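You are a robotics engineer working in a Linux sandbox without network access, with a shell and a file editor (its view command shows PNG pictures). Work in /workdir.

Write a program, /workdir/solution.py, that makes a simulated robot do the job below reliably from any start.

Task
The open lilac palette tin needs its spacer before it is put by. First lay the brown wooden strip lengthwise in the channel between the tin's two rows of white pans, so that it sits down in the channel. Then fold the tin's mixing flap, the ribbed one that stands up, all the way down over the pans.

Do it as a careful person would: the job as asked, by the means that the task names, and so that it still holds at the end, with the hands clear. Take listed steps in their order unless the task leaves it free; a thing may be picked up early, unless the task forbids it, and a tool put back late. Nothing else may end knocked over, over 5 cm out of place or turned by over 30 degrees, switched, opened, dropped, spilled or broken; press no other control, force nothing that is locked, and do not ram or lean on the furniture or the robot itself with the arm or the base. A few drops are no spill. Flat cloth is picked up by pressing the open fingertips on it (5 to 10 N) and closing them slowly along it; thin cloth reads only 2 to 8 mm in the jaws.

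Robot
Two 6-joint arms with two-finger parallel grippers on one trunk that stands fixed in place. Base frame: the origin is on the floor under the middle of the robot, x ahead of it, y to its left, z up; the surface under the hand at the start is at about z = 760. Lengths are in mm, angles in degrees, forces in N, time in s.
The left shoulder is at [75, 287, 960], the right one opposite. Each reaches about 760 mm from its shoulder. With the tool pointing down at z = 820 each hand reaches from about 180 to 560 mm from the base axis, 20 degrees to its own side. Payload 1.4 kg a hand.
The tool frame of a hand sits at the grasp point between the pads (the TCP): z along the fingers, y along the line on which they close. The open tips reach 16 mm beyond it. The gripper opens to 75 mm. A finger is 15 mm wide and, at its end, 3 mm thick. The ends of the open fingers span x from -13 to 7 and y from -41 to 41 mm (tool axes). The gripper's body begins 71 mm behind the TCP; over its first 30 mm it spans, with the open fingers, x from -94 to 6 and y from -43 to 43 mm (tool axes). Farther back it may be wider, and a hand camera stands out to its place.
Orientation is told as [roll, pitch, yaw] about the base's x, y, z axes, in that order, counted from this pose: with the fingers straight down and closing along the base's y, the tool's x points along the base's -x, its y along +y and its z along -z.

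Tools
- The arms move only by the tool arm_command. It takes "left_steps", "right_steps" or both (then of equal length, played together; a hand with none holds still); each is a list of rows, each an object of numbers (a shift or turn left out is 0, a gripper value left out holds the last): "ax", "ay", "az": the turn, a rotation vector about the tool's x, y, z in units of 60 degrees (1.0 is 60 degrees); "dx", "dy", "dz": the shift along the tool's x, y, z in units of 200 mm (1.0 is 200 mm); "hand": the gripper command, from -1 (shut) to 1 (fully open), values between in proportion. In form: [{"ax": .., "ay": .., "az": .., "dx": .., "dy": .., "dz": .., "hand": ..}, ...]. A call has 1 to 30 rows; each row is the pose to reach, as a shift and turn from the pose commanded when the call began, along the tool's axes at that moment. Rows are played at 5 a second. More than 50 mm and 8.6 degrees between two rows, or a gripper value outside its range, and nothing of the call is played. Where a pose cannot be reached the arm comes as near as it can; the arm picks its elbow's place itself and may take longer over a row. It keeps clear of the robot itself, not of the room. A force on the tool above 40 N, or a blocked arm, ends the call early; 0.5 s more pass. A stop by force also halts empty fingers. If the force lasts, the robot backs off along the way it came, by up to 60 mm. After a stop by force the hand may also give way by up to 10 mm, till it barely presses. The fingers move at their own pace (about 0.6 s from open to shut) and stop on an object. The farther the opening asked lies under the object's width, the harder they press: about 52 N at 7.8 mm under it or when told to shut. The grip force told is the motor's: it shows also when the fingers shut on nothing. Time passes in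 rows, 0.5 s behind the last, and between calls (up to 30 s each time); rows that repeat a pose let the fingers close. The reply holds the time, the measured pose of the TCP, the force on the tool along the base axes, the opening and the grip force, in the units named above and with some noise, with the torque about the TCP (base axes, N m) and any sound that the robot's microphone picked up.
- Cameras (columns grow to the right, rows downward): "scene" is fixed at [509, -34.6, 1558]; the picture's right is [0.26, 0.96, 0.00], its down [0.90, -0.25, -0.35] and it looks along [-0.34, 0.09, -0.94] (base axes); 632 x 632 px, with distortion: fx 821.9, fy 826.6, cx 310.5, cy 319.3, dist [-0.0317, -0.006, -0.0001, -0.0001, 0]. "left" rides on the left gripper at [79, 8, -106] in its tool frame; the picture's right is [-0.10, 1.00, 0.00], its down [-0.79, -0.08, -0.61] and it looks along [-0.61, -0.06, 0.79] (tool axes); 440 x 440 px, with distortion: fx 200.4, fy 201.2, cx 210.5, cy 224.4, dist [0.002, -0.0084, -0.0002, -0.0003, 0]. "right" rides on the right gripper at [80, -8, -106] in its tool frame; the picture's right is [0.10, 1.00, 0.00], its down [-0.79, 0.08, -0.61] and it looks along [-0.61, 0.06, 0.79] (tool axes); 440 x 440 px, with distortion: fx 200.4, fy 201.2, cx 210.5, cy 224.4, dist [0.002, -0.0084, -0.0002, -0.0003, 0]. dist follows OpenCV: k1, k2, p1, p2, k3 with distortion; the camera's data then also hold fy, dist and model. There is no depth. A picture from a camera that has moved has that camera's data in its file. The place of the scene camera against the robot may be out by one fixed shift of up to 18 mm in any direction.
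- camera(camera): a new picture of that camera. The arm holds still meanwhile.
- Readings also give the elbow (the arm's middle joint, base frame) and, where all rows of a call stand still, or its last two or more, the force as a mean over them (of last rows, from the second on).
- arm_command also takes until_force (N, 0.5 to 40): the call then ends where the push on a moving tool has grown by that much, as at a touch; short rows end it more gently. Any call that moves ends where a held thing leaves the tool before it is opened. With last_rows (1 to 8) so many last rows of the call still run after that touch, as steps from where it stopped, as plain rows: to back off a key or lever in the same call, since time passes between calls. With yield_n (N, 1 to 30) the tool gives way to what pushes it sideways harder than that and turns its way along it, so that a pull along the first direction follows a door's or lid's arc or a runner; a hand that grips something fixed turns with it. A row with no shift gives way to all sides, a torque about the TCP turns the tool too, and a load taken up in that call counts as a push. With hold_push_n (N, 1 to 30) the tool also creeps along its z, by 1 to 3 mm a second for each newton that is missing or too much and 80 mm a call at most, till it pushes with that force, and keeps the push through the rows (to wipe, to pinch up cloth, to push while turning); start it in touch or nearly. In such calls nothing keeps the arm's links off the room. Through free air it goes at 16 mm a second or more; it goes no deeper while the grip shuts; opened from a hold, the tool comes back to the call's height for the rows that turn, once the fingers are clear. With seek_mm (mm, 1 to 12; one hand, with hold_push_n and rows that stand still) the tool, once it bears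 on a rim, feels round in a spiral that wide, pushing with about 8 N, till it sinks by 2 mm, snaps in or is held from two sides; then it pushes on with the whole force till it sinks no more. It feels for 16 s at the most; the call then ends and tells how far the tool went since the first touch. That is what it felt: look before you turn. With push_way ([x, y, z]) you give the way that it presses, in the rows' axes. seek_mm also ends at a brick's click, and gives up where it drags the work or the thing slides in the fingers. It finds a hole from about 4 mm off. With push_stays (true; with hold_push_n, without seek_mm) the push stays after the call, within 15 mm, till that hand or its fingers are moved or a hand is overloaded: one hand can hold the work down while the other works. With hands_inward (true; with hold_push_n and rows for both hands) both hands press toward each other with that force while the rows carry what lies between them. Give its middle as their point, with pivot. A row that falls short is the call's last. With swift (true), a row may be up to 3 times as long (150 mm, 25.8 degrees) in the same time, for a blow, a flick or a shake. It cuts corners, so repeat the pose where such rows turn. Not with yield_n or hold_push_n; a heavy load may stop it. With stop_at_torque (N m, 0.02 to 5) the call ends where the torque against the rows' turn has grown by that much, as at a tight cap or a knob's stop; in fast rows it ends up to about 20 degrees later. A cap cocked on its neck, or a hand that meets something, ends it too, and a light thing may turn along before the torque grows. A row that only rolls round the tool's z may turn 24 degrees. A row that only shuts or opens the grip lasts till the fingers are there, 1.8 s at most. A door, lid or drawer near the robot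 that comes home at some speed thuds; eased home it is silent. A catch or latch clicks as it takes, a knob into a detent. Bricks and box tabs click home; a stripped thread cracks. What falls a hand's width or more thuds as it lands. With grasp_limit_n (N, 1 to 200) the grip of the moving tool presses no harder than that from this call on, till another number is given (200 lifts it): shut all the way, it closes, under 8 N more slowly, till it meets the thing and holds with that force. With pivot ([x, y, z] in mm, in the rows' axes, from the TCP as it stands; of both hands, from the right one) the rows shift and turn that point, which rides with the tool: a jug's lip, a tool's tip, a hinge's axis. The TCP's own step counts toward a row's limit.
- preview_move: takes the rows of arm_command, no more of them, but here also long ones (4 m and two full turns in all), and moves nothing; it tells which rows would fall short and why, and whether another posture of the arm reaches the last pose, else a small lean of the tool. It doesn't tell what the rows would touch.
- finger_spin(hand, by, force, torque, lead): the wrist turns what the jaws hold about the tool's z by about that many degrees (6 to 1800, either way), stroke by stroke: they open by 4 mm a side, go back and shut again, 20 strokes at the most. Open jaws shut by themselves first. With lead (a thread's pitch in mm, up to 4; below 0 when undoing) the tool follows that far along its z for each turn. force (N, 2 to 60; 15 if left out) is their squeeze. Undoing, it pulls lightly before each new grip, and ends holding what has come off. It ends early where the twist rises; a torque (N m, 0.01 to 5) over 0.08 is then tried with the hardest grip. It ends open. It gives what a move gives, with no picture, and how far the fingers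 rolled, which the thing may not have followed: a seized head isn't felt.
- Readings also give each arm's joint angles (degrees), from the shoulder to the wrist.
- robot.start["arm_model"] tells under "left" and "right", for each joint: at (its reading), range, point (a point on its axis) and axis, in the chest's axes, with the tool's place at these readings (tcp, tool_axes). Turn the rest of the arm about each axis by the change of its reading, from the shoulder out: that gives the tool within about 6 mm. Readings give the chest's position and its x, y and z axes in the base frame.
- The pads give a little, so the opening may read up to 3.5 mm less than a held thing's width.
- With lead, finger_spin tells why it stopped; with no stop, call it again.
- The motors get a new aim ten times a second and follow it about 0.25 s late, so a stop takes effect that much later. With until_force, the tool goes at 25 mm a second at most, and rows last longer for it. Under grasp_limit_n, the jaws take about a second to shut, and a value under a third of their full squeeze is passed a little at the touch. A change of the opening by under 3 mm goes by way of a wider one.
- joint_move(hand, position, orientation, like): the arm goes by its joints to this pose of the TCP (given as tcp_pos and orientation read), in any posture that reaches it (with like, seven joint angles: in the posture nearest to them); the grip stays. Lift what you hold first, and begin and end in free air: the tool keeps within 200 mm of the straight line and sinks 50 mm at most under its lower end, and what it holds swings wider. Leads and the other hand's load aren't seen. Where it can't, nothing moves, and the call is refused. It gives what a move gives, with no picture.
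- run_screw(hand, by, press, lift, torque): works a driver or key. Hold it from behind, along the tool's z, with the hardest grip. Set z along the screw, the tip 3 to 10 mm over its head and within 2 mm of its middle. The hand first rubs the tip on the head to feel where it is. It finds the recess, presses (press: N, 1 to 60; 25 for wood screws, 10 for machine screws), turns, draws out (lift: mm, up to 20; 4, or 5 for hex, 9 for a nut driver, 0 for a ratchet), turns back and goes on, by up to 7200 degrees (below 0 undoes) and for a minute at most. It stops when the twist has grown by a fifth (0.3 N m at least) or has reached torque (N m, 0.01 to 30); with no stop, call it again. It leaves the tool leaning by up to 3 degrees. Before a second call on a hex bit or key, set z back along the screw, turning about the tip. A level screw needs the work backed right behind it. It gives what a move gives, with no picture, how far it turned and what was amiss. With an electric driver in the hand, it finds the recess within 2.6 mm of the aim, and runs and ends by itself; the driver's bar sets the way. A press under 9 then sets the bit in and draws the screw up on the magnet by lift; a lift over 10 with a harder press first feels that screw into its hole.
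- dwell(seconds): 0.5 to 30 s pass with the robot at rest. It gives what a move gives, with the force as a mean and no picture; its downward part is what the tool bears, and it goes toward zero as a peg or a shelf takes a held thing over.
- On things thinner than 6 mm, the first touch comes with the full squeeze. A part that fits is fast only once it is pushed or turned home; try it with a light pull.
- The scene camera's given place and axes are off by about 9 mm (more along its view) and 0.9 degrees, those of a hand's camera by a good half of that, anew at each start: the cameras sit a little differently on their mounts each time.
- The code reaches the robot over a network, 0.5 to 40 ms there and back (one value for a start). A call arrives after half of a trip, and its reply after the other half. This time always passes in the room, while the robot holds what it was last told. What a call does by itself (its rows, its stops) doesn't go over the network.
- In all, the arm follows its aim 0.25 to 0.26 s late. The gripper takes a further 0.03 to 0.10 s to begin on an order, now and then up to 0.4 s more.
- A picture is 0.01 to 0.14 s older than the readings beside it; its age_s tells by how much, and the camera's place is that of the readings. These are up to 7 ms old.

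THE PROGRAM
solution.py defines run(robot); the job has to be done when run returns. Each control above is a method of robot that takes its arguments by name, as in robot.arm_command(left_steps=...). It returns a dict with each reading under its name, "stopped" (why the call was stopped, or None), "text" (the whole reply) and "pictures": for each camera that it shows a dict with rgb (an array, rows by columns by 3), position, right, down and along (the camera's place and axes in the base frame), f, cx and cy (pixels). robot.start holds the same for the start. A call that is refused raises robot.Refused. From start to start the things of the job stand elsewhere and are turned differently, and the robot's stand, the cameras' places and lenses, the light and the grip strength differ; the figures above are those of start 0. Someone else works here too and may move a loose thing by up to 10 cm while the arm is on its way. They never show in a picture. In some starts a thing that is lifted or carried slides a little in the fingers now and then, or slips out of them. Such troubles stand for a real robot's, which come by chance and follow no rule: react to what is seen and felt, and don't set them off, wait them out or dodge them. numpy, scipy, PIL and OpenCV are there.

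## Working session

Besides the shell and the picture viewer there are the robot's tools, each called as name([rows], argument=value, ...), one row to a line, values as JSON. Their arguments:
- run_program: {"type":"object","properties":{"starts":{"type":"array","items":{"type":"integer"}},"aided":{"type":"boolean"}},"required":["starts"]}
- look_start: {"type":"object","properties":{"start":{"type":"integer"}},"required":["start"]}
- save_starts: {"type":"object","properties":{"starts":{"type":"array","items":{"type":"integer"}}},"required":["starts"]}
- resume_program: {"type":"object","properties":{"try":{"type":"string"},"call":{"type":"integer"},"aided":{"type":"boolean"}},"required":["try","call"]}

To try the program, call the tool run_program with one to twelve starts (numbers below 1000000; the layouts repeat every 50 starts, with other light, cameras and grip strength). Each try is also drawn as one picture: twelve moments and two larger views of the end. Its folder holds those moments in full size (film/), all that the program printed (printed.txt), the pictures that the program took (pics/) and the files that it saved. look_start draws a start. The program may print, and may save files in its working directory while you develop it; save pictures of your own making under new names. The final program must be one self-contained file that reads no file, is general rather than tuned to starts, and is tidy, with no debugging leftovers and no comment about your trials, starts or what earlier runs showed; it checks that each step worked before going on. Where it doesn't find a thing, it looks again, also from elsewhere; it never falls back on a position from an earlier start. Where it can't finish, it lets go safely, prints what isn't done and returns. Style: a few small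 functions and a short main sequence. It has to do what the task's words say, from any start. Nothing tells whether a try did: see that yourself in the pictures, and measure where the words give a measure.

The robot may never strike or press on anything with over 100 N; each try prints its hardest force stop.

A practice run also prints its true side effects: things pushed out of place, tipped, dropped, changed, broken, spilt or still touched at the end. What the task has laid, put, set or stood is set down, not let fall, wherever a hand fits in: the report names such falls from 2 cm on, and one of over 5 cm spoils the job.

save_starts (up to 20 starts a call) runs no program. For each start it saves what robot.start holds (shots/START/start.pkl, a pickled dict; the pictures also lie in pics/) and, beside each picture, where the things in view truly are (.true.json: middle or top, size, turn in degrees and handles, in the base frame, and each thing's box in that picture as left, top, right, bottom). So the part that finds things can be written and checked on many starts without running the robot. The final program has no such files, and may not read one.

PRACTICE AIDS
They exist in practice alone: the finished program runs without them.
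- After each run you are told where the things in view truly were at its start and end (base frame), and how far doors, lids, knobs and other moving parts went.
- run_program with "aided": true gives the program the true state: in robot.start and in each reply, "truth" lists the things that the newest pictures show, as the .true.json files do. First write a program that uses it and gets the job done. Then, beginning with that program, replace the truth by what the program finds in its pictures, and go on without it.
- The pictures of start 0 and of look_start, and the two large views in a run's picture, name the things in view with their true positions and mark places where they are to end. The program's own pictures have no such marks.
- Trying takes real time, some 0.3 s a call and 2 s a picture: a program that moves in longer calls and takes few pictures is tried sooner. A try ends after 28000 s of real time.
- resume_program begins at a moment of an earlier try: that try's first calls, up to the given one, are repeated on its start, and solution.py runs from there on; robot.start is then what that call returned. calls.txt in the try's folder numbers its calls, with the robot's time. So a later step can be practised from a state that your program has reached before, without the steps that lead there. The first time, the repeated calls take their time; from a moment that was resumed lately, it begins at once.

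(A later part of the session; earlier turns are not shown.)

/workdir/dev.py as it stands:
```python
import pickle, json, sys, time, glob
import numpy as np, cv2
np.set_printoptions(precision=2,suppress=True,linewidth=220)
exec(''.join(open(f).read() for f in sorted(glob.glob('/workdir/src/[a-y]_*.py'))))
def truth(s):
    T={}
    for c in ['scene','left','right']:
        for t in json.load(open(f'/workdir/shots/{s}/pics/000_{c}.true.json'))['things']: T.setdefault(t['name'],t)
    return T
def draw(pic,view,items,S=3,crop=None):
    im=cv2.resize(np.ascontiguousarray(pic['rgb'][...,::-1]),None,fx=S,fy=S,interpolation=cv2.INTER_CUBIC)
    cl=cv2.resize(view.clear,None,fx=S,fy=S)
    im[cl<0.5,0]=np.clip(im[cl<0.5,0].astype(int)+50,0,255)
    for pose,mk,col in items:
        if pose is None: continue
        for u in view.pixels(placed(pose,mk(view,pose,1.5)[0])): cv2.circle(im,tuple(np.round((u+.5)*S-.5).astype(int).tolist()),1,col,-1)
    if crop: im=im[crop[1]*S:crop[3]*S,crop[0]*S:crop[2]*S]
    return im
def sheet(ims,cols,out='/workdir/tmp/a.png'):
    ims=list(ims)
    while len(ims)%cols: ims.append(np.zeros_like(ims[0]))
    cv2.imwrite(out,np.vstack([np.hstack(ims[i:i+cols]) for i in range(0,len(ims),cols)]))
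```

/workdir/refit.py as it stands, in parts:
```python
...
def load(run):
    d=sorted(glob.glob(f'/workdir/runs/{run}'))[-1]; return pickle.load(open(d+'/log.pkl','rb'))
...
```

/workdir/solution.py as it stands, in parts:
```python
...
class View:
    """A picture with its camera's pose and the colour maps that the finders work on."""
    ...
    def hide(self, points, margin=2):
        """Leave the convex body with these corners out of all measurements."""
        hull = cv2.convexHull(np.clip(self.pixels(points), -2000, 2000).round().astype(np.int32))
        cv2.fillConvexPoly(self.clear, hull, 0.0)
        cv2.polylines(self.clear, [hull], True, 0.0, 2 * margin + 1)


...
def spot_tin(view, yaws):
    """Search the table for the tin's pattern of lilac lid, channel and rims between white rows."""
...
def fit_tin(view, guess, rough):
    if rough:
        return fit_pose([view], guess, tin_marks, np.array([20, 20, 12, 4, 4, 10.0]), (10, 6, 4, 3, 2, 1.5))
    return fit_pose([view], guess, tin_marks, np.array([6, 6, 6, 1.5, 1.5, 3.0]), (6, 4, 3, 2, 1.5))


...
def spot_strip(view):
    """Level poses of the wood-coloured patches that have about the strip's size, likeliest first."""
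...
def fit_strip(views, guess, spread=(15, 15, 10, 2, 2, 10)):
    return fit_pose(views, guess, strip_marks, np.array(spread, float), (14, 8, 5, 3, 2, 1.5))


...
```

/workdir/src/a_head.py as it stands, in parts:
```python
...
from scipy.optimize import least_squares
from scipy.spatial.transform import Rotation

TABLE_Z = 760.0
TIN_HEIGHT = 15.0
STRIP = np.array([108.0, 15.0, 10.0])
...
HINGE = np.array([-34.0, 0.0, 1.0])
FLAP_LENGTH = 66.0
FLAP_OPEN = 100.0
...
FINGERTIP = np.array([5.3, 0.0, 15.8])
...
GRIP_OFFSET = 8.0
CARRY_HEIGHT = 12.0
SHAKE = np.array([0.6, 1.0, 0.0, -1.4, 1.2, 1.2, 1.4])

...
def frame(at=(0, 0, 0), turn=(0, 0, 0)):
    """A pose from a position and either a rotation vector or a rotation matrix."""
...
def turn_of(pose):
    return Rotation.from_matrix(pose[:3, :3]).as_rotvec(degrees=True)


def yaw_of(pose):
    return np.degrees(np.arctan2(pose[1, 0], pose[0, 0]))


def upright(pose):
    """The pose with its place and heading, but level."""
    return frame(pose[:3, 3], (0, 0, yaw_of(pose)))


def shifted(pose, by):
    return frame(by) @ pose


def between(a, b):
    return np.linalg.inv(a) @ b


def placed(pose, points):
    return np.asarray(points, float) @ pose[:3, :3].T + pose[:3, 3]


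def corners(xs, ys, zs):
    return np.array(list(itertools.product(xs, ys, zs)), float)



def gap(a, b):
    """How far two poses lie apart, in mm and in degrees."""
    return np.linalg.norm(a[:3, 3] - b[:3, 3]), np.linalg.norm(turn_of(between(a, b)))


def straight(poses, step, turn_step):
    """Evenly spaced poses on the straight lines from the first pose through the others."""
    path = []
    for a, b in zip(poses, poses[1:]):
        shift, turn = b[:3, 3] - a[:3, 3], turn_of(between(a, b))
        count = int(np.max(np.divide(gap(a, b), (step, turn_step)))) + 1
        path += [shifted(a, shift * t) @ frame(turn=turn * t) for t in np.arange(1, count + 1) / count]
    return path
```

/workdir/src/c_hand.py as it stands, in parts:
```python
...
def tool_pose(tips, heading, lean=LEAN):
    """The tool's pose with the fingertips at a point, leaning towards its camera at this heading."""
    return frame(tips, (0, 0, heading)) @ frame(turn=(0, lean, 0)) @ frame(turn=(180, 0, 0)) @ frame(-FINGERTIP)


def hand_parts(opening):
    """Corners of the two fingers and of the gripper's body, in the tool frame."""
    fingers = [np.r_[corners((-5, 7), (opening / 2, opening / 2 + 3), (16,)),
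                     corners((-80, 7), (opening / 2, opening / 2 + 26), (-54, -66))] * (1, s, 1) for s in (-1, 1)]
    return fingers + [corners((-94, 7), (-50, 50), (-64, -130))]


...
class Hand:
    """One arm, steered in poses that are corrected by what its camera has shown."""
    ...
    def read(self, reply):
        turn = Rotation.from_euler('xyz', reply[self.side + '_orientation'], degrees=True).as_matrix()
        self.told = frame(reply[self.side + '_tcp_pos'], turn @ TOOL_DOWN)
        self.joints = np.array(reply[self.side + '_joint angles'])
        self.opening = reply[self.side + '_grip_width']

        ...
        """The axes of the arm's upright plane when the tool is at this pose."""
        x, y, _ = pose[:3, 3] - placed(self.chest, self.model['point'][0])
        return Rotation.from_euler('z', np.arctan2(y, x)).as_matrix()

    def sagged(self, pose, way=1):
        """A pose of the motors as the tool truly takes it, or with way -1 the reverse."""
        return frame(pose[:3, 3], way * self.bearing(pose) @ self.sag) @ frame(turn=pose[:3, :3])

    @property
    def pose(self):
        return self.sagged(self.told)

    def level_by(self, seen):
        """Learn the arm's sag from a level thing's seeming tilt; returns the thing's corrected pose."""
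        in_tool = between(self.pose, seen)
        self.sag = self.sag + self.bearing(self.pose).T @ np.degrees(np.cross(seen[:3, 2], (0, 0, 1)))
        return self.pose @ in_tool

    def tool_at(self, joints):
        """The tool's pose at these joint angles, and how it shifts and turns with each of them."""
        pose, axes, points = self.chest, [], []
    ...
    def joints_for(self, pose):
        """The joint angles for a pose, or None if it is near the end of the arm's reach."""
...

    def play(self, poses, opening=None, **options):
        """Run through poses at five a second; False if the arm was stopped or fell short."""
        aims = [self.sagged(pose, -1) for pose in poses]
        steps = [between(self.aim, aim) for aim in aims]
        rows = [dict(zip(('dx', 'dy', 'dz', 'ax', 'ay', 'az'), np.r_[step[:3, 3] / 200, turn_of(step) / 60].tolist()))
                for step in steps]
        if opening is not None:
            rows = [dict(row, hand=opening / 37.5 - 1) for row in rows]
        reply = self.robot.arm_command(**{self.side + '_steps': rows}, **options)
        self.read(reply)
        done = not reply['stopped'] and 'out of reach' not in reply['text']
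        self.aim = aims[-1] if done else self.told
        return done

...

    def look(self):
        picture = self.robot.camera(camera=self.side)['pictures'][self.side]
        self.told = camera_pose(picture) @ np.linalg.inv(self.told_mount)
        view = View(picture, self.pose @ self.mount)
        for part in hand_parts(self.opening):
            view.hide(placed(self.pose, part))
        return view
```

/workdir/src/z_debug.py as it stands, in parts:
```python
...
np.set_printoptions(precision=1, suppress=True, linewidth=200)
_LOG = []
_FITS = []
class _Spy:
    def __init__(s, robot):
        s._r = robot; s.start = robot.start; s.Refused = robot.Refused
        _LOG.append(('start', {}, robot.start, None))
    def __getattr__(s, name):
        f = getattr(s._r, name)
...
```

```bash
cd /workdir; python3 - <<'E'
s=open('src/a_head.py').read()
s=s.replace("""CARRY_HEIGHT = 12.0
""","""GRIP_DEPTH = 4.8
CARRY_Z = TABLE_Z + 33
TRAVEL_Z = TABLE_Z + 112
""")
s=s.replace('''def shifted(pose, by):''','''def unrolled(pose):
    """The pose with its place and x axis, but with its y axis level."""
    return upright(pose) @ frame(turn=(0, -np.degrees(np.arcsin(pose[2, 0])), 0))


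def shifted(pose, by):''')
s=s.replace('''def straight(poses, step, turn_step):
    """Evenly spaced poses on the straight lines from the first pose through the others."""
    path = []
    for a, b in zip(poses, poses[1:]):
        shift, turn = b[:3, 3] - a[:3, 3], turn_of(between(a, b))
        count = int(np.max(np.divide(gap(a, b), (step, turn_step)))) + 1
        path += [shifted(a, shift * t) @ frame(turn=turn * t) for t in np.arange(1, count + 1) / count]
    return path
''','''def blend(a, b, share):
    return shifted(a, (b[:3, 3] - a[:3, 3]) * share) @ frame(turn=turn_of(between(a, b)) * share)


def straight(poses, step, turn_step):
    """Evenly spaced poses on the straight lines from the first pose through the others."""
    path = []
    for a, b in zip(poses, poses[1:]):
        count = int(np.max(np.divide(gap(a, b), (step, turn_step)))) + 1
        path += [blend(a, b, (i + 1) / count) for i in range(count)]
    return path
''')
s=s.replace('''def shifted(pose, by):
    return frame(by) @ pose
''','''def shifted(pose, by):
    return frame(by) @ pose


def at_height(pose, z):
    return shifted(pose, (0, 0, z - pose[2, 3]))
''')
open('src/a_head.py','w').write(s)
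s=open('src/c_hand.py').read()
a=s.index("    def play(self"); b=s.index("    def look(self)")
s=s[:a]+'''    def play(self, poses, opening=None):
        """Run through poses at five a second; False if the arm was stopped or fell short."""
        for first in range(0, len(poses), 30):
            aims = [self.sagged(pose, -1) for pose in poses[first:first + 30]]
            steps = [np.r_[step[:3, 3] / 200, turn_of(step) / 60] for step in (between(self.aim, a) for a in aims)]
            rows = [dict(zip(('dx', 'dy', 'dz', 'ax', 'ay', 'az'), step.tolist())) for step in steps]
            if opening is not None:
                rows = [dict(row, hand=opening / 37.5 - 1) for row in rows]
            reply = self.robot.arm_command(**{self.side + '_steps': rows})
            self.read(reply)
            done = not reply['stopped'] and 'out of reach' not in reply['text']
            self.aim = aims[-1] if done and np.all(np.less(gap(aims[-1], self.told), (25, 5))) else self.told
            if not done:
                return False
        return True

    def move(self, *poses, opening=None, step=30.0):
        """Go through the poses on straight lines, step mm a row at the most."""
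        return self.play(straight([self.sagged(self.aim), *poses], step, 6.0), opening)

    def shaken(self, poses, sizes):
        """The poses with a shake of all joints added, which keeps their friction from sticking."""
        here = self.tool_at(self.joints)[0]
        return [pose @ between(here, self.tool_at(self.joints + (-1) ** i * size * SHAKE)[0])
                for i, (pose, size) in enumerate(zip(poses, sizes))]

    def settle(self, pose):
        """Come exactly to the pose, with a fading shake."""
        sizes = np.r_[np.linspace(1.5, 0.2, 22), 0]
        done = self.play(straight([self.sagged(self.aim), pose], 12.0, 4.0) + self.shaken([pose] * len(sizes), sizes))
        self.aim = blend(self.aim, self.told, 0.5)
        return done

    def grip(self, opening):
        self.play([self.sagged(self.aim)] * 2, opening)

    def touch_down(self, most):
        """Sink in small steps until the fingertips rest on something; False if they never do."""
        for _ in range(int(most / 4)):
            height = self.told[2, 3]
            done = self.move(shifted(self.sagged(self.aim), (0, 0, -4)))
            if not done or (height - self.told[2, 3] < 0.8 and self.told[2, 3] - self.aim[2, 3] > 11):
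                return True
        return False

'''+s[b:]
s=s.replace('''    def level_by(self''','''    @property
    def tips(self):
        return placed(self.pose, FINGERTIP)

    def level_by(self''')
open('src/c_hand.py','w').write(s)
E
cat > src/d_job.py <<'E'

# ---------------------------------------------------------------- getting about

class Stuck(Exception):
    """The job cannot be taken further."""


def rise(hand, z=TRAVEL_Z):
    """Lift the fingertips straight up to this height."""
    if hand.tips[2] < z - 8:
        hand.move(shifted(hand.pose, (0, 0, z - hand.tips[2])), step=20)


def park(hand):
    """Lift the hand over everything on the table and bring it to its own side."""
    side = 1 if hand.side == 'left' else -1
    rest = tool_pose((300, 370 * side, TABLE_Z + 175), 180 - 30 * side, 10)
    if gap(hand.pose, rest)[0] > 25:
        rise(hand)
        hand.move(rest)


def flap_pose(angle):
    """The flap in the tin frame: x from its hinge to its edge, z out of its ribbed side."""
    return frame(HINGE, (0, -angle, 0))


def clears_flap(poses, tin, opening, margin):
    """Whether hand, camera and a strip in the fingers stay that far from the flap along this path."""
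    strip = placed(np.linalg.inv(tool_pose((GRIP_OFFSET, 0, 0), 0)), STRIP_CORNERS)
    parts = hand_parts(opening) + [corners((7, 105), (-32, 32), (-85, -135)), strip]
    cloud = np.concatenate([np.linspace(a, b, 7) for part in parts for a, b in itertools.combinations(part, 2)])
    middle = tin @ flap_pose(FLAP_OPEN) @ frame((FLAP_LENGTH / 2, 0, 0))
    outside = [np.abs(placed(between(middle, pose), cloud)) - (FLAP_LENGTH / 2, 62, 2)
               for pose in [poses[0]] + straight(poses, 10, 4)]
    return np.linalg.norm(np.maximum(outside, 0), axis=-1).min() > margin


def route(hand, start, goal, tin):
    """The shortest low path that carries the strip round the flap from one tool pose to another."""
    spots = [placed(tin, (x, y, CARRY_Z - tin[2, 3])) for x, y in ((-135, 175), (-125, 20), (-115, -150), (0, -150))]
    poses = [start, goal] + [shifted(end, spot - placed(end, FINGERTIP)) for spot in spots for end in (start, goal)]
    joints = [hand.joints_for(pose) for pose in poses]
    costs = np.full((len(poses),) * 2, np.inf)
    for i, j in itertools.combinations(range(len(poses)), 2):
        if joints[i] is not None and joints[j] is not None and abs(joints[i][6] - joints[j][6]) < 160:
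            margin = 2 if i == 0 and not clears_flap([start], tin, 15, 20) else 20
            if clears_flap([poses[i], poses[j]], tin, 15, margin):
                costs[i, j] = sum(gap(poses[i], poses[j])) + 10
    lengths, before = dijkstra(costs, directed=False, indices=0, return_predecessors=True)
    if np.isinf(lengths[1]):
        return None
    chain = [1]
    while before[chain[0]] > 0:
        chain.insert(0, before[chain[0]])
    return [poses[i] for i in chain]


# ---------------------------------------------------------------- finding things

def lookouts(robot, hands):
    """Views of the table: the scene camera's first, then the hands' from several places."""
    for hand in hands:
        park(hand)
    yield View(robot.camera(camera='scene')['pictures']['scene'])
    for x, y, heading in ((400, 60, -130), (400, 200, -160), (330, -20, -100), (430, 330, 180)):
        for hand, side in zip(hands, (1, -1)):
            hand.move(tool_pose((x, y * side, TABLE_Z + 160), -heading * side))
            view = hand.look()
            park(hand)
            yield view


def survey_tin(hand, tin):
    """Look at the tin from above; its pose as this hand sees it, or None if it is not near there."""
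    hand.move(tin @ tool_pose((-25, -50, 97), -90), opening=75)
    view = hand.look()
    tin, share = fit_tin(view, spot_tin(view, yaw_of(tin) + np.arange(-12, 13, 4)), rough=True)
    return upright(hand.level_by(tin)) if share > 0.6 else None


def find_tin(robot, hands):
    for view in lookouts(robot, hands):
        tin, share = fit_tin(view, spot_tin(view, range(-40, 41, 8)), rough=True)
        if share > 0.4:
            tin = survey_tin(hands[1], at_height(upright(tin), TABLE_Z + TIN_HEIGHT))
            if tin is not None:
                return tin
            park(hands[1])
    raise Stuck('the tin was not found')


def strip_in(view):
    """The strip's pose in this view, or None."""
    for guess in spot_strip(view)[:3]:
        fits = [fit_strip([view], guess @ frame(turn=(roll, 0, 0))) for roll in (0, 90)]
        strip, share = fits[fits[1][1] > fits[0][1] + 0.15]
        if share > 0.55:
            return strip
    return None


def find_strip(robot, hands):
    for view in lookouts(robot, hands):
        strip = strip_in(view)
        if strip is not None:
            return at_height(upright(strip), TABLE_Z + STRIP[2] / 2)
    raise Stuck('the strip was not found')


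# ---------------------------------------------------------------- handling the strip

def grip_pose(strip, z):
    """The tool's pose astride the strip, its camera over the strip's +x end, the fingertips at height z."""
    pose = unrolled(strip) @ tool_pose((GRIP_OFFSET, 0, 0), 0)
    return shifted(pose, (0, 0, z - placed(pose, FINGERTIP)[2]))


def over_channel(tin, y=0.0):
    return grip_pose(tin @ frame((0, y, 0), (0, 0, -90)), CARRY_Z)


def staging_pose(hand, tin):
    """Where a hand puts the strip down for the right hand: in front of the flap, along the channel."""
    return grip_pose(tin @ frame((-125, 20, 0), (0, 0, 90 if hand.side == 'left' else -90)), CARRY_Z)


def choose_grip(hands, strip, tin):
    """A hand that can take the strip and carry it on, and the strip's pose turned to suit it."""
    left, right = hands
    ends = [strip, strip @ frame(turn=(0, 0, 180))]
    for margin, hand in ((18, right), (18, left), (3, right), (3, left)):
        goal = over_channel(tin, -142) if hand is right else staging_pose(hand, tin)
        for end in sorted(ends, key=lambda end: gap(grip_pose(end, CARRY_Z), goal)[1]):
            column = [grip_pose(end, z) for z in (TRAVEL_Z, strip[2, 3])]
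            if (all(hand.joints_for(pose) is not None for pose in column) and clears_flap(column, tin, 30, margin)
                    and route(hand, grip_pose(end, CARRY_Z), goal, tin)):
                return hand, end
    raise Stuck('no hand can get at the strip')


def holding(hand):
    return 7 < hand.opening < 19


def pick(hand, strip, tin):
    """Grip the strip by its upper half and lift it; its pose in the tool frame, or None."""
    hand.move(grip_pose(strip, TRAVEL_Z), opening=34)
    hand.move(grip_pose(strip, TABLE_Z + 60))
    seen = strip_in(hand.look())
    if seen is None:
        return None
    seen = seen if seen[:3, 0] @ strip[:3, 0] > 0 else seen @ frame(turn=(0, 0, 180))
    if np.any(np.greater(gap(upright(seen), strip), (45, 15))):
        return None
    strip = seen
    for above in (22, 6):
        hand.settle(grip_pose(strip, strip[2, 3] + above))
        strip, share = fit_strip([hand.look()], strip)
        if share < 0.55:
            return None
    height = placed(strip, STRIP_CORNERS)[:, 2].max() - GRIP_DEPTH
    hand.move(grip_pose(strip, strip[2, 3] - 4))
    hand.touch_down(24)
    print('PICK vision bottom', strip[2, 3] - 5, 'touch', hand.tips[2])
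    height = hand.tips[2] + STRIP[2] - GRIP_DEPTH
    for _ in range(6):
        hand.settle(grip_pose(strip, height))
        if abs(hand.tips[2] - height) < 0.9:
            break
    hand.grip(0)
    held = between(hand.pose, strip)
    print('PICK depth', 10 - (hand.tips[2] - height + 10 - GRIP_DEPTH))
    hand.move(shifted(hand.pose, (0, 0, CARRY_Z + 5 - hand.tips[2])), step=10)
    strip, share = fit_strip([hand.look()], hand.pose @ held, (5, 10, 3, 2, 3, 5))
    print('PICK held', placed(tool_pose((0, 0, 0), 0) @ np.linalg.inv(hand.pose), strip[:3, 3]))
    return between(hand.pose, strip) if holding(hand) and share > 0.55 else None


def put_down(hand, tin):
    """Carry the strip to the staging place and lay it there on its broad side."""
    goal = staging_pose(hand, tin)
    path = route(hand, hand.pose, goal, tin)
    if path and hand.move(*path) and holding(hand):
        hand.move(shifted(goal, (0, 0, TABLE_Z + 3 - CARRY_Z)), step=8)
        hand.touch_down(16)


def sight(hand, tin, held):
    """The tin's pose and the held strip's pose in the tool frame from one picture, or None."""
    view = hand.look()
    strip, strip_share = fit_strip([view], hand.pose @ held, (5, 2, 0.3, 0.5, 2, 1))
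    view.hide(placed(strip, STRIP_CORNERS))
    tin, tin_share = fit_tin(view, tin, rough=False)
    print('SIGHT ends', placed(between(tin, strip), [(54, 0, 0), (-54, 0, 0)]).ravel(), 'tips', placed(between(tin, hand.pose), FINGERTIP))
    if min(strip_share, tin_share) < 0.55 or not holding(hand):
        return None
    return tin, between(hand.pose, strip)
E
cat >> src/a_head.py <<'E'


STRIP_CORNERS = corners(*np.c_[-STRIP / 2, STRIP / 2])
E
sed -i 's/^from scipy.spatial.transform import Rotation/from scipy.sparse.csgraph import dijkstra\nfrom scipy.spatial.transform import Rotation/' src/a_head.py
cat > exp1.py <<'E'
def run(robot):
    hands=left,right=Hand(robot,'left'),Hand(robot,'right')
    tin=find_tin(robot,hands)
    for _ in range(5):
        hand,strip=choose_grip(hands,find_strip(robot,hands),tin); print('CHOSE',hand.side)
        held=pick(hand,strip,tin)
        if held is not None:
            if hand is left: put_down(hand,tin)
            elif hand.move(*route(hand,hand.pose,over_channel(tin,-142),tin),over_channel(tin)) and holding(hand): break
        hand.grip(30)
    A=right
    for trial in range(3):
        print('TRIAL',trial)
        for k in range(4):
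            tin,held=sight(A,tin,held)
            goal=tin@frame((0,0,12),(0,0,-90))@np.linalg.inv(held)
            ends=placed(between(tin,A.pose@held),[(54,0,0),(-54,0,0)])
            if k and np.abs(ends[:,0]).max()<1 and abs(ends[:,1].sum())<4: break
            A.settle(goal)
        low=shifted(goal,(0,0,-placed(between(tin,goal),FINGERTIP)[2]-3)+tin[:3,0]*(-1,-2.5,-1)[trial])
        n=24; A.play(A.shaken([blend(goal,low,(i+1)/n) for i in range(n)],[(.8,.8,.5)[trial]]*n)+[low])
        tin,held=sight(A,tin,held)
        n=29; fade=np.linspace(1,0,n)
        A.play(A.shaken([shifted(low,tin[:3,0]*-5*f*np.sin(i*2*np.pi/10)) for i,f in enumerate(fade)],(.8,.8,.5)[trial]*np.sqrt(fade)))
        tin,held=sight(A,tin,held)
        if trial<2: A.move(shifted(goal,(0,0,6)),step=5)
    A.grip(21); A.move(shifted(A.pose,(0,0,30)),step=10); A.look()
    A.move(tin@tool_pose((0,-90,25),-90)); A.look()
    rise(A); tin=survey_tin(A,tin)
    A.move(tin@tool_pose((-80,-20,95),-90),opening=0); A.move(tin@tool_pose((-70,-20,45),-90))
    def at(a,r=48,n=8):
        return tin@tool_pose(placed(flap_pose(a),(r,-20,n)),-90)
    A.move(*[at(a) for a in (100,85,70,55,40,25,10,0)],step=5); A.look()
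    A.touch_down(24); print('FLAP tips',placed(between(tin,A.pose),FINGERTIP)); A.look()
    A.move(shifted(A.pose,(0,0,30))); A.look(); A.move(tin@tool_pose((0,-90,25),-90),opening=75); A.look()
    A.move(tin@tool_pose((-25,-50,97),-90)); A.look()
    park(A); robot.camera(camera='scene')
E
python3 - <<'E'
s=open('/workdir/src/z_debug.py').read()
s=s.replace("_LOG = []\n","_LOG = []\n_OUT = open('trace.txt', 'w')\n_print = print\ndef print(*a):\n    _print(*a, file=_OUT, flush=True)\n    if str(a[0]).startswith(('Not', 'Done')): _print(*a)\n")
open('/workdir/src/z_debug.py','w').write(s)
E
cat src/[a-d]_*.py exp1.py src/z_debug.py > solution.py; python3 -m py_compile solution.py
cat > t8.py <<'E'
from dev import *
class R: pass
r=R(); r.start=pickle.load(open('shots/0/start.pkl','rb')); hands=Hand(r,'left'),Hand(r,'right')
for s in range(40):
    T=truth(s); b=T['wooden strip']; tin=frame(np.array(T['pan rack channel']['top'])+[0,0,10]); t=time.time()
    h,e=choose_grip(hands,frame(b['centre'],(0,0,b['yaw'])),tin)
    goal = over_channel(tin, -142) if h.side=='right' else staging_pose(h, tin)
    print(s,h.side,round(yaw_of(e)),[(placed(between(tin,p),FINGERTIP)[:2].round().tolist(),round(yaw_of(p))) for p in route(h,grip_pose(e,CARRY_Z),goal,tin)],round(time.time()-t,1))
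E
python3 t8.py
```

```text
0 right -154 [([-125.0, 20.0], -90), ([-115.0, -150.0], -90), ([-0.0, -150.0], -90)] 1.3
1 right -127 [([-115.0, -150.0], -90), ([-0.0, -150.0], -90)] 1.2
2 right 161 [([-115.0, -150.0], 161), ([-0.0, -150.0], -90)] 1.4
3 right 149 [([-125.0, 20.0], -90), ([-115.0, -150.0], -90), ([-0.0, -150.0], -90)] 1.1
4 left 129 [([-125.0, 28.0], 90)] 0.9
5 left 149 [([-125.0, 28.0], 90)] 0.9
6 right -126 [([-115.0, -150.0], -90), ([-0.0, -150.0], -90)] 1.2
7 right 175 [([-125.0, 20.0], -90), ([-115.0, -150.0], -90), ([-0.0, -150.0], -90)] 1.4
8 left 128 [([-135.0, 175.0], 90), ([-125.0, 28.0], 90)] 1.0
9 right 175 [([-125.0, 20.0], -90), ([-115.0, -150.0], -90), ([-0.0, -150.0], -90)] 1.4
10 left 127 [([-125.0, 28.0], 90)] 0.6
11 left -137 [([-125.0, 20.0], -137), ([-125.0, 28.0], 90)] 0.8
12 left -142 [([-125.0, 20.0], -142), ([-125.0, 28.0], 90)] 0.7
13 left 159 [([-125.0, 28.0], 90)] 0.8
14 left 150 [([-125.0, 28.0], 90)] 0.9
15 right -152 [([-115.0, -150.0], -90), ([-0.0, -150.0], -90)] 1.2
16 left 169 [([-135.0, 175.0], 90), ([-125.0, 28.0], 90)] 0.6
17 right -161 [([-125.0, 20.0], -90), ([-115.0, -150.0], -90), ([-0.0, -150.0], -90)] 1.2
18 left 119 [([-125.0, 28.0], 90)] 0.6
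19 left 101 [([-125.0, 28.0], 90)] 0.6
20 right -162 [([-125.0, 20.0], -90), ([-115.0, -150.0], -90), ([-0.0, -150.0], -90)] 1.2
21 right 148 [([-125.0, 20.0], -90), ([-115.0, -150.0], -90), ([-0.0, -150.0], -90)] 1.6
22 left 124 [([-125.0, 28.0], 90)] 0.6
23 left 101 [([-135.0, 175.0], 90), ([-125.0, 28.0], 90)] 0.9
24 left 146 [([-125.0, 28.0], 90)] 0.6
25 right -123 [([-125.0, 20.0], -90), ([-115.0, -150.0], -90), ([-0.0, -150.0], -90)] 1.2
26 left 94 [([-125.0, 28.0], 90)] 0.5
27 left 152 [([-125.0, 28.0], 90)] 0.5
28 right -112 [([-115.0, -150.0], -90), ([-0.0, -150.0], -90)] 1.1
29 left 175 [([-135.0, 175.0], 90), ([-125.0, 28.0], 90)] 0.6
30 right -179 [([-125.0, 20.0], -90), ([-115.0, -150.0], -90), ([-0.0, -150.0], -90)] 1.2
31 left 146 [([-125.0, 28.0], 90)] 0.6
32 left 74 [([-125.0, 28.0], 90)] 0.7
33 left 122 [([-125.0, 28.0], 90)] 0.9
34 left 92 [([-125.0, 28.0], 90)] 0.6
35 right -164 [([-115.0, -150.0], -90), ([-0.0, -150.0], -90)] 1.2
36 left 100 [([-125.0, 28.0], 90)] 0.6
37 right 179 [([-115.0, -150.0], -90), ([-0.0, -150.0], -90)] 1.3
38 left 120 [([-135.0, 175.0], 90), ([-125.0, 28.0], 90)] 0.8
39 left 76 [([-125.0, 28.0], 90)] 0.6
```

run_program(starts=[0,12,5,1], aided=true)

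```text
start 0: the program crashed; ended at 12 s after 7 calls; force stops 0; side effects: none; picture: runs/009_start0/film.png
truly, at the start (base frame, mm): wooden strip middle [343.0, 111.0, 766.0], turned -154.0 degrees; pan rack channel top [409.0, -55.0, 765.0], turned -90.0 degrees; mixing flap middle [369.0, -55.0, 809.0], turned to 100.0 degrees (shut 0.0, open 184.0); pan rack spring tab middle [380.0, -105.0, 769.0], turned to -1.3 degrees (shut -5.0, open 12.0); pan rack spring tab middle [380.0, -88.0, 769.0], turned to -1.3 degrees (shut -5.0, open 12.0); half pan middle [390.0, -105.0, 770.0], turned -90.0 degrees; pan rack spring tab middle [380.0, -72.0, 769.0], turned to -1.3 degrees (shut -5.0, open 12.0); half pan middle [390.0, -88.0, 770.0], turned -90.0 degrees; half pan middle [390.0, -72.0, 770.0], turned -90.0 degrees; pan rack spring tab middle [380.0, -55.0, 769.0], turned to -1.3 degrees (shut -5.0, open 12.0); half pan middle [390.0, -55.0, 770.0], turned -90.0 degrees; pan rack spring tab middle [380.0, -38.0, 769.0], turned to -1.3 degrees (shut -5.0, open 12.0); half pan middle [390.0, -38.0, 770.0], turned -90.0 degrees; half pan middle [427.0, -105.0, 770.0], turned -90.0 degrees; pan rack spring tab middle [380.0, -22.0, 769.0], turned to -1.3 degrees (shut -5.0, open 12.0); half pan middle [427.0, -88.0, 770.0], turned -90.0 degrees
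truly, at the end (base frame, mm): wooden strip middle [343.0, 111.0, 766.0], turned -154.0 degrees; pan rack channel top [409.0, -55.0, 765.0], turned -90.0 degrees; mixing flap middle [369.0, -55.0, 809.0], turned to 100.0 degrees (shut 0.0, open 184.0); steel ruler middle [410.0, 490.0, 761.0], turned -89.0 degrees; pencil middle [455.0, 469.0, 763.0], turned -93.0 degrees; paint tube middle [552.0, -389.0, 769.0], turned -91.0 degrees; paint tube middle [552.0, -333.0, 769.0], turned -89.0 degrees; paint tube middle [553.0, -413.0, 769.0], turned -86.0 degrees; paint tube middle [554.0, -306.0, 769.0], turned -90.0 degrees; watercolour paper sheet middle [545.0, 450.0, 760.0]; paint tube middle [550.0, -274.0, 769.0], turned -87.0 degrees; paint tube middle [562.0, -437.0, 769.0], turned -78.0 degrees; pan rack spring tab middle [380.0, -105.0, 769.0], turned to -1.3 degrees (shut -5.0, open 12.0); half pan middle [390.0, -105.0, 770.0], turned -90.0 degrees; pan rack spring tab middle [380.0, -88.0, 769.0], turned to -1.3 degrees (shut -5.0, open 12.0); tube cap middle [591.0, -410.0, 774.0], turned -86.0 degrees
truly, parts that move: mixing flap turns from 0 (shut) to 184 (open) degrees: 100 at the start, 100 to 100 on the way, 100 at the end; pan rack spring tab turns from -5 (shut) to 12 (open) degrees: -1.3 at the start, -1.3 to -1.3 on the way, -1.3 at the end; pan rack spring tab turns from -5 (shut) to 12 (open) degrees: -1.3 at the start, -1.3 to -1.3 on the way, -1.3 at the end; pan rack spring tab turns from -5 (shut) to 12 (open) degrees: -1.3 at the start, -1.3 to -1.3 on the way, -1.3 at the end; pan rack spring tab turns from -5 (shut) to 12 (open) degrees: -1.3 at the start, -1.3 to -1.3 on the way, -1.3 at the end; pan rack spring tab turns from -5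 (shut) to 12 (open) degrees: -1.3 at the start, -1.3 to -1.3 on the way, -1.3 at the end; pan rack spring tab turns from -5 (shut) to 12 (open) degrees: -1.3 at the start, -1.3 to -1.3 on the way, -1.3 at the end; pan rack spring tab turns from -5 (shut) to 12 (open) degrees: -1.3 at the start, -1.3 to -1.3 on the way, -1.3 at the end
Traceback (most recent call last):
  File "solution.py", line 746, in run
    _run(_Spy(robot))
    ~~~~^^^^^^^^^^^^^
  File "solution.py", line 659, in run
    hand,strip=choose_grip(hands,find_strip(robot,hands),tin); print('CHOSE',hand.side)
                                 ~~~~~~~~~~^^^^^^^^^^^^^
  File "solution.py", line 561, in find_strip
    strip = strip_in(view)
  File "solution.py", line 553, in strip_in
    strip, share = fits[fits[1][1] > fits[0][1] + 0.15]
                   ~~~~^^^^^^^^^^^^^^^^^^^^^^^^^^^^^^^^
TypeError: list indices must be integers or slices, not numpy.bool

start 12: the program crashed; ended at 12 s after 7 calls; force stops 0; side effects: none; picture: runs/009_start12/film.png
truly, at the start (base frame, mm): wooden strip middle [412.0, 163.0, 765.0], turned 38.0 degrees; pan rack channel top [509.0, -5.0, 765.0], turned -90.0 degrees; mixing flap middle [469.0, -5.0, 809.0], turned to 100.0 degrees (shut 0.0, open 184.0); half pan middle [490.0, -55.0, 770.0], turned -90.0 degrees; half pan middle [490.0, -38.0, 770.0], turned -90.0 degrees; half pan middle [490.0, -22.0, 770.0], turned -90.0 degrees; half pan middle [490.0, -5.0, 770.0], turned -90.0 degrees; half pan middle [490.0, 12.0, 770.0], turned -90.0 degrees; half pan middle [490.0, 28.0, 770.0], turned -90.0 degrees; steel ruler middle [510.0, 540.0, 761.0], turned -89.0 degrees; palette tin middle [509.0, -5.0, 769.0], turned -90.0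 degrees; pan rack middle [509.0, -5.0, 768.0], turned -90.0 degrees; half pan middle [490.0, 45.0, 770.0], turned -90.0 degrees; half pan middle [527.0, -55.0, 770.0], turned -90.0 degrees; half pan middle [527.0, -39.0, 770.0], turned -90.0 degrees; half pan middle [527.0, -22.0, 770.0], turned -90.0 degrees
truly, at the end (base frame, mm): wooden strip middle [412.0, 163.0, 765.0], turned 38.0 degrees; pan rack channel top [509.0, -5.0, 765.0], turned -90.0 degrees; mixing flap middle [469.0, -5.0, 809.0], turned to 100.0 degrees (shut 0.0, open 184.0); steel ruler middle [510.0, 540.0, 761.0], turned -89.0 degrees; pencil middle [555.0, 519.0, 763.0], turned -93.0 degrees; paint tube middle [653.0, -363.0, 769.0], turned -86.0 degrees; paint tube middle [652.0, -339.0, 769.0], turned -91.0 degrees; paint tube middle [652.0, -283.0, 769.0], turned -89.0 degrees; paint tube middle [657.0, -308.0, 769.0], turned -86.0 degrees; half pan middle [490.0, -55.0, 770.0], turned -90.0 degrees; paint tube middle [662.0, -387.0, 769.0], turned -78.0 degrees; paint tube middle [654.0, -256.0, 769.0], turned -90.0 degrees; half pan middle [490.0, 45.0, 770.0], turned -90.0 degrees; watercolour paper sheet middle [645.0, 500.0, 760.0]; half pan middle [490.0, -38.0, 770.0], turned -90.0 degrees; paint tube middle [650.0, -224.0, 769.0], turned -87.0 degrees
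truly, parts that move: mixing flap turns from 0 (shut) to 184 (open) degrees: 100 at the start, 100 to 100 on the way, 100 at the end; palette lid turns from 0 (shut) to 180 (open) degrees: 180 at the start, 180 to 180 on the way, 180 at the end
Traceback (most recent call last):
  File "solution.py", line 746, in run
    _run(_Spy(robot))
    ~~~~^^^^^^^^^^^^^
  File "solution.py", line 659, in run
    hand,strip=choose_grip(hands,find_strip(robot,hands),tin); print('CHOSE',hand.side)
                                 ~~~~~~~~~~^^^^^^^^^^^^^
  File "solution.py", line 561, in find_strip
    strip = strip_in(view)
  File "solution.py", line 553, in strip_in
    strip, share = fits[fits[1][1] > fits[0][1] + 0.15]
                   ~~~~^^^^^^^^^^^^^^^^^^^^^^^^^^^^^^^^
TypeError: list indices must be integers or slices, not numpy.bool

start 5: the program crashed; ended at 12 s after 7 calls; force stops 0; side effects: none; picture: runs/009_start5/film.png
truly, at the start (base frame, mm): wooden strip middle [366.0, 128.0, 765.0], turned -31.0 degrees; pan rack channel top [459.0, -55.0, 765.0], turned -90.0 degrees; mixing flap middle [419.0, -55.0, 809.0], turned to 100.0 degrees (shut 0.0, open 184.0); half pan middle [440.0, -105.0, 770.0], turned -90.0 degrees; half pan middle [440.0, -88.0, 770.0], turned -90.0 degrees; half pan middle [440.0, -72.0, 770.0], turned -90.0 degrees; half pan middle [477.0, -105.0, 770.0], turned -90.0 degrees; half pan middle [440.0, -55.0, 770.0], turned -90.0 degrees; half pan middle [477.0, -88.0, 770.0], turned -90.0 degrees; half pan middle [477.0, -72.0, 770.0], turned -90.0 degrees; half pan middle [440.0, -38.0, 770.0], turned -90.0 degrees; palette tin middle [459.0, -55.0, 769.0], turned -90.0 degrees; pan rack middle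 [459.0, -55.0, 768.0], turned -90.0 degrees; half pan middle [477.0, -55.0, 770.0], turned -90.0 degrees; half pan middle [440.0, -22.0, 770.0], turned -90.0 degrees; half pan middle [440.0, -5.0, 770.0], turned -90.0 degrees
truly, at the end (base frame, mm): wooden strip middle [366.0, 128.0, 765.0], turned -31.0 degrees; pan rack channel top [459.0, -55.0, 765.0], turned -90.0 degrees; mixing flap middle [419.0, -55.0, 809.0], turned to 100.0 degrees (shut 0.0, open 184.0); steel ruler middle [460.0, 490.0, 761.0], turned -89.0 degrees; pencil middle [505.0, 469.0, 763.0], turned -93.0 degrees; half pan middle [440.0, -105.0, 770.0], turned -90.0 degrees; paint tube middle [602.0, -389.0, 769.0], turned -91.0 degrees; paint tube middle [602.0, -333.0, 769.0], turned -89.0 degrees; paint tube middle [603.0, -413.0, 769.0], turned -86.0 degrees; paint tube middle [607.0, -358.0, 769.0], turned -86.0 degrees; paint tube middle [604.0, -306.0, 769.0], turned -90.0 degrees; watercolour paper sheet middle [595.0, 450.0, 760.0]; paint tube middle [600.0, -274.0, 769.0], turned -87.0 degrees; half pan middle [440.0, -88.0, 770.0], turned -90.0 degrees; paint tube middle [612.0, -437.0, 769.0], turned -78.0 degrees; half pan middle [477.0, -105.0, 770.0], turned -90.0 degrees
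truly, parts that move: mixing flap turns from 0 (shut) to 184 (open) degrees: 100 at the start, 100 to 100 on the way, 100 at the end
Traceback (most recent call last):
  File "solution.py", line 746, in run
    _run(_Spy(robot))
    ~~~~^^^^^^^^^^^^^
  File "solution.py", line 659, in run
    hand,strip=choose_grip(hands,find_strip(robot,hands),tin); print('CHOSE',hand.side)
                                 ~~~~~~~~~~^^^^^^^^^^^^^
  File "solution.py", line 561, in find_strip
    strip = strip_in(view)
  File "solution.py", line 553, in strip_in
    strip, share = fits[fits[1][1] > fits[0][1] + 0.15]
                   ~~~~^^^^^^^^^^^^^^^^^^^^^^^^^^^^^^^^
TypeError: list indices must be integers or slices, not numpy.bool

start 1: the program crashed; ended at 12 s after 7 calls; force stops 0; side effects: none; picture: runs/009_start1/film.png
truly, at the start (base frame, mm): wooden strip middle [308.0, 50.0, 765.0], turned -127.0 degrees; pan rack channel top [409.0, -105.0, 765.0], turned -90.0 degrees; mixing flap middle [369.0, -105.0, 809.0], turned to 100.0 degrees (shut 0.0, open 184.0); pan rack spring tab middle [380.0, -155.0, 769.0], turned to -1.3 degrees (shut -5.0, open 12.0); half pan middle [390.0, -155.0, 770.0], turned -90.0 degrees; pan rack spring tab middle [380.0, -138.0, 769.0], turned to -1.3 degrees (shut -5.0, open 12.0); half pan middle [390.0, -138.0, 770.0], turned -90.0 degrees; pan rack spring tab middle [380.0, -122.0, 769.0], turned to -1.3 degrees (shut -5.0, open 12.0); half pan middle [390.0, -122.0, 770.0], turned -90.0 degrees; half pan middle [427.0, -155.0, 770.0], turned -90.0 degrees; pan rack spring tab middle [380.0, -105.0, 769.0], turned to -1.3 degrees (shut -5.0, open 12.0); half pan middle [427.0, -138.0, 770.0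], turned -90.0 degrees; half pan middle [390.0, -105.0, 770.0], turned -90.0 degrees; half pan middle [427.0, -122.0, 770.0], turned -90.0 degrees; pan rack spring tab middle [380.0, -88.0, 769.0], turned to -1.3 degrees (shut -5.0, open 12.0); pan rack spring tab middle [380.0, -55.0, 769.0], turned to -1.3 degrees (shut -5.0, open 12.0)
truly, at the end (base frame, mm): wooden strip middle [308.0, 50.0, 765.0], turned -127.0 degrees; pan rack channel top [409.0, -105.0, 765.0], turned -90.0 degrees; mixing flap middle [369.0, -105.0, 809.0], turned to 100.0 degrees (shut 0.0, open 184.0); steel ruler middle [410.0, 440.0, 761.0], turned -89.0 degrees; pencil middle [455.0, 419.0, 763.0], turned -93.0 degrees; pan rack spring tab middle [380.0, -155.0, 769.0], turned to -1.3 degrees (shut -5.0, open 12.0); half pan middle [390.0, -155.0, 770.0], turned -90.0 degrees; pan rack spring tab middle [380.0, -138.0, 769.0], turned to -1.3 degrees (shut -5.0, open 12.0); half pan middle [390.0, -138.0, 770.0], turned -90.0 degrees; half pan middle [427.0, -155.0, 770.0], turned -90.0 degrees; paint tube middle [552.0, -383.0, 769.0], turned -89.0 degrees; paint tube middle [550.0, -324.0, 769.0], turned -87.0 degrees; paint tube middle [554.0, -356.0, 769.0], turned -90.0 degrees; watercolour paper sheet middle [545.0, 400.0, 760.0]; pan rack spring tab middle [380.0, -122.0, 769.0], turned to -1.3 degrees (shut -5.0, open 12.0); paint tube middle [557.0, -408.0, 769.0], turned -86.0 degrees
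truly, parts that move: mixing flap turns from 0 (shut) to 184 (open) degrees: 100 at the start, 100 to 100 on the way, 100 at the end; pan rack spring tab turns from -5 (shut) to 12 (open) degrees: -1.3 at the start, -1.3 to -1.3 on the way, -1.3 at the end; pan rack spring tab turns from -5 (shut) to 12 (open) degrees: -1.3 at the start, -1.3 to -1.3 on the way, -1.3 at the end; pan rack spring tab turns from -5 (shut) to 12 (open) degrees: -1.3 at the start, -1.3 to -1.3 on the way, -1.3 at the end; pan rack spring tab turns from -5 (shut) to 12 (open) degrees: -1.3 at the start, -1.3 to -1.3 on the way, -1.3 at the end; pan rack spring tab turns from -5 (shut) to 12 (open) degrees: -1.3 at the start, -1.3 to -1.3 on the way, -1.3 at the end; pan rack spring tab turns from -5 (shut) to 12 (open) degrees: -1.3 at the start, -1.3 to -1.3 on the way, -1.3 at the end; pan rack spring tab turns from -5 (shut) to 12 (open) degrees: -1.3 at the start, -1.3 to -1.3 on the way, -1.3 at the end
Traceback (most recent call last):
  File "solution.py", line 746, in run
    _run(_Spy(robot))
    ~~~~^^^^^^^^^^^^^
  File "solution.py", line 659, in run
    hand,strip=choose_grip(hands,find_strip(robot,hands),tin); print('CHOSE',hand.side)
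                                 ~~~~~~~~~~^^^^^^^^^^^^^
  File "solution.py", line 561, in find_strip
    strip = strip_in(view)
  File "solution.py", line 553, in strip_in
    strip, share = fits[fits[1][1] > fits[0][1] + 0.15]
                   ~~~~^^^^^^^^^^^^^^^^^^^^^^^^^^^^^^^^
TypeError: list indices must be integers or slices, not numpy.bool
```

```bash
cd /workdir; cat > tr.py <<'E'
import sys,glob,re
for d in sorted(glob.glob('runs/'+sys.argv[1]+'*')):
    print('==',d); pic=''
    for l in open(d+'/trace.txt'):
        l=l.rstrip()
        m=re.match(r'\s+\[(\d+)\] picture (\w+) (.*)',l)
        if m:
            t=re.findall(r'\(\[([^\]]*)\], (\S+), (\S+), (\S+)\)',m[3]); pic='  @%s '%m[1]+' '.join((a+' y'+b+' t'+c if e=='None' else 'flap '+e) for a,b,c,e in t).replace('.0','').replace(',',''); sh=''
        elif l.startswith('      fit'): sh=(sh if pic else '')+' '+l.split()[-1]
        elif l.startswith('   ['):
            if not re.search(r'w [\d.]+\s*$',l): print(l[:260])
        else: print(re.sub(r'(\d\.\d\d)\d+',r'\1',re.sub(' +',' ',l)),pic,sh if pic else '')
E
python3 tr.py 009
```

```text
== runs/009_start0
cpu 3.05   @7 343 111 766 y-154 t0 flap 100  0.62 0.65
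== runs/009_start1
cpu 3.25   @7 308 50 765 y-127 t0 flap 100  1.00 0.55
== runs/009_start12
cpu 3.28   @7 412 163 765 y38 t0 flap 100  0.72 0.95
== runs/009_start5
cpu 3.10   @7 366 128 765 y-31 t0 flap 100  0.66 0.89
```

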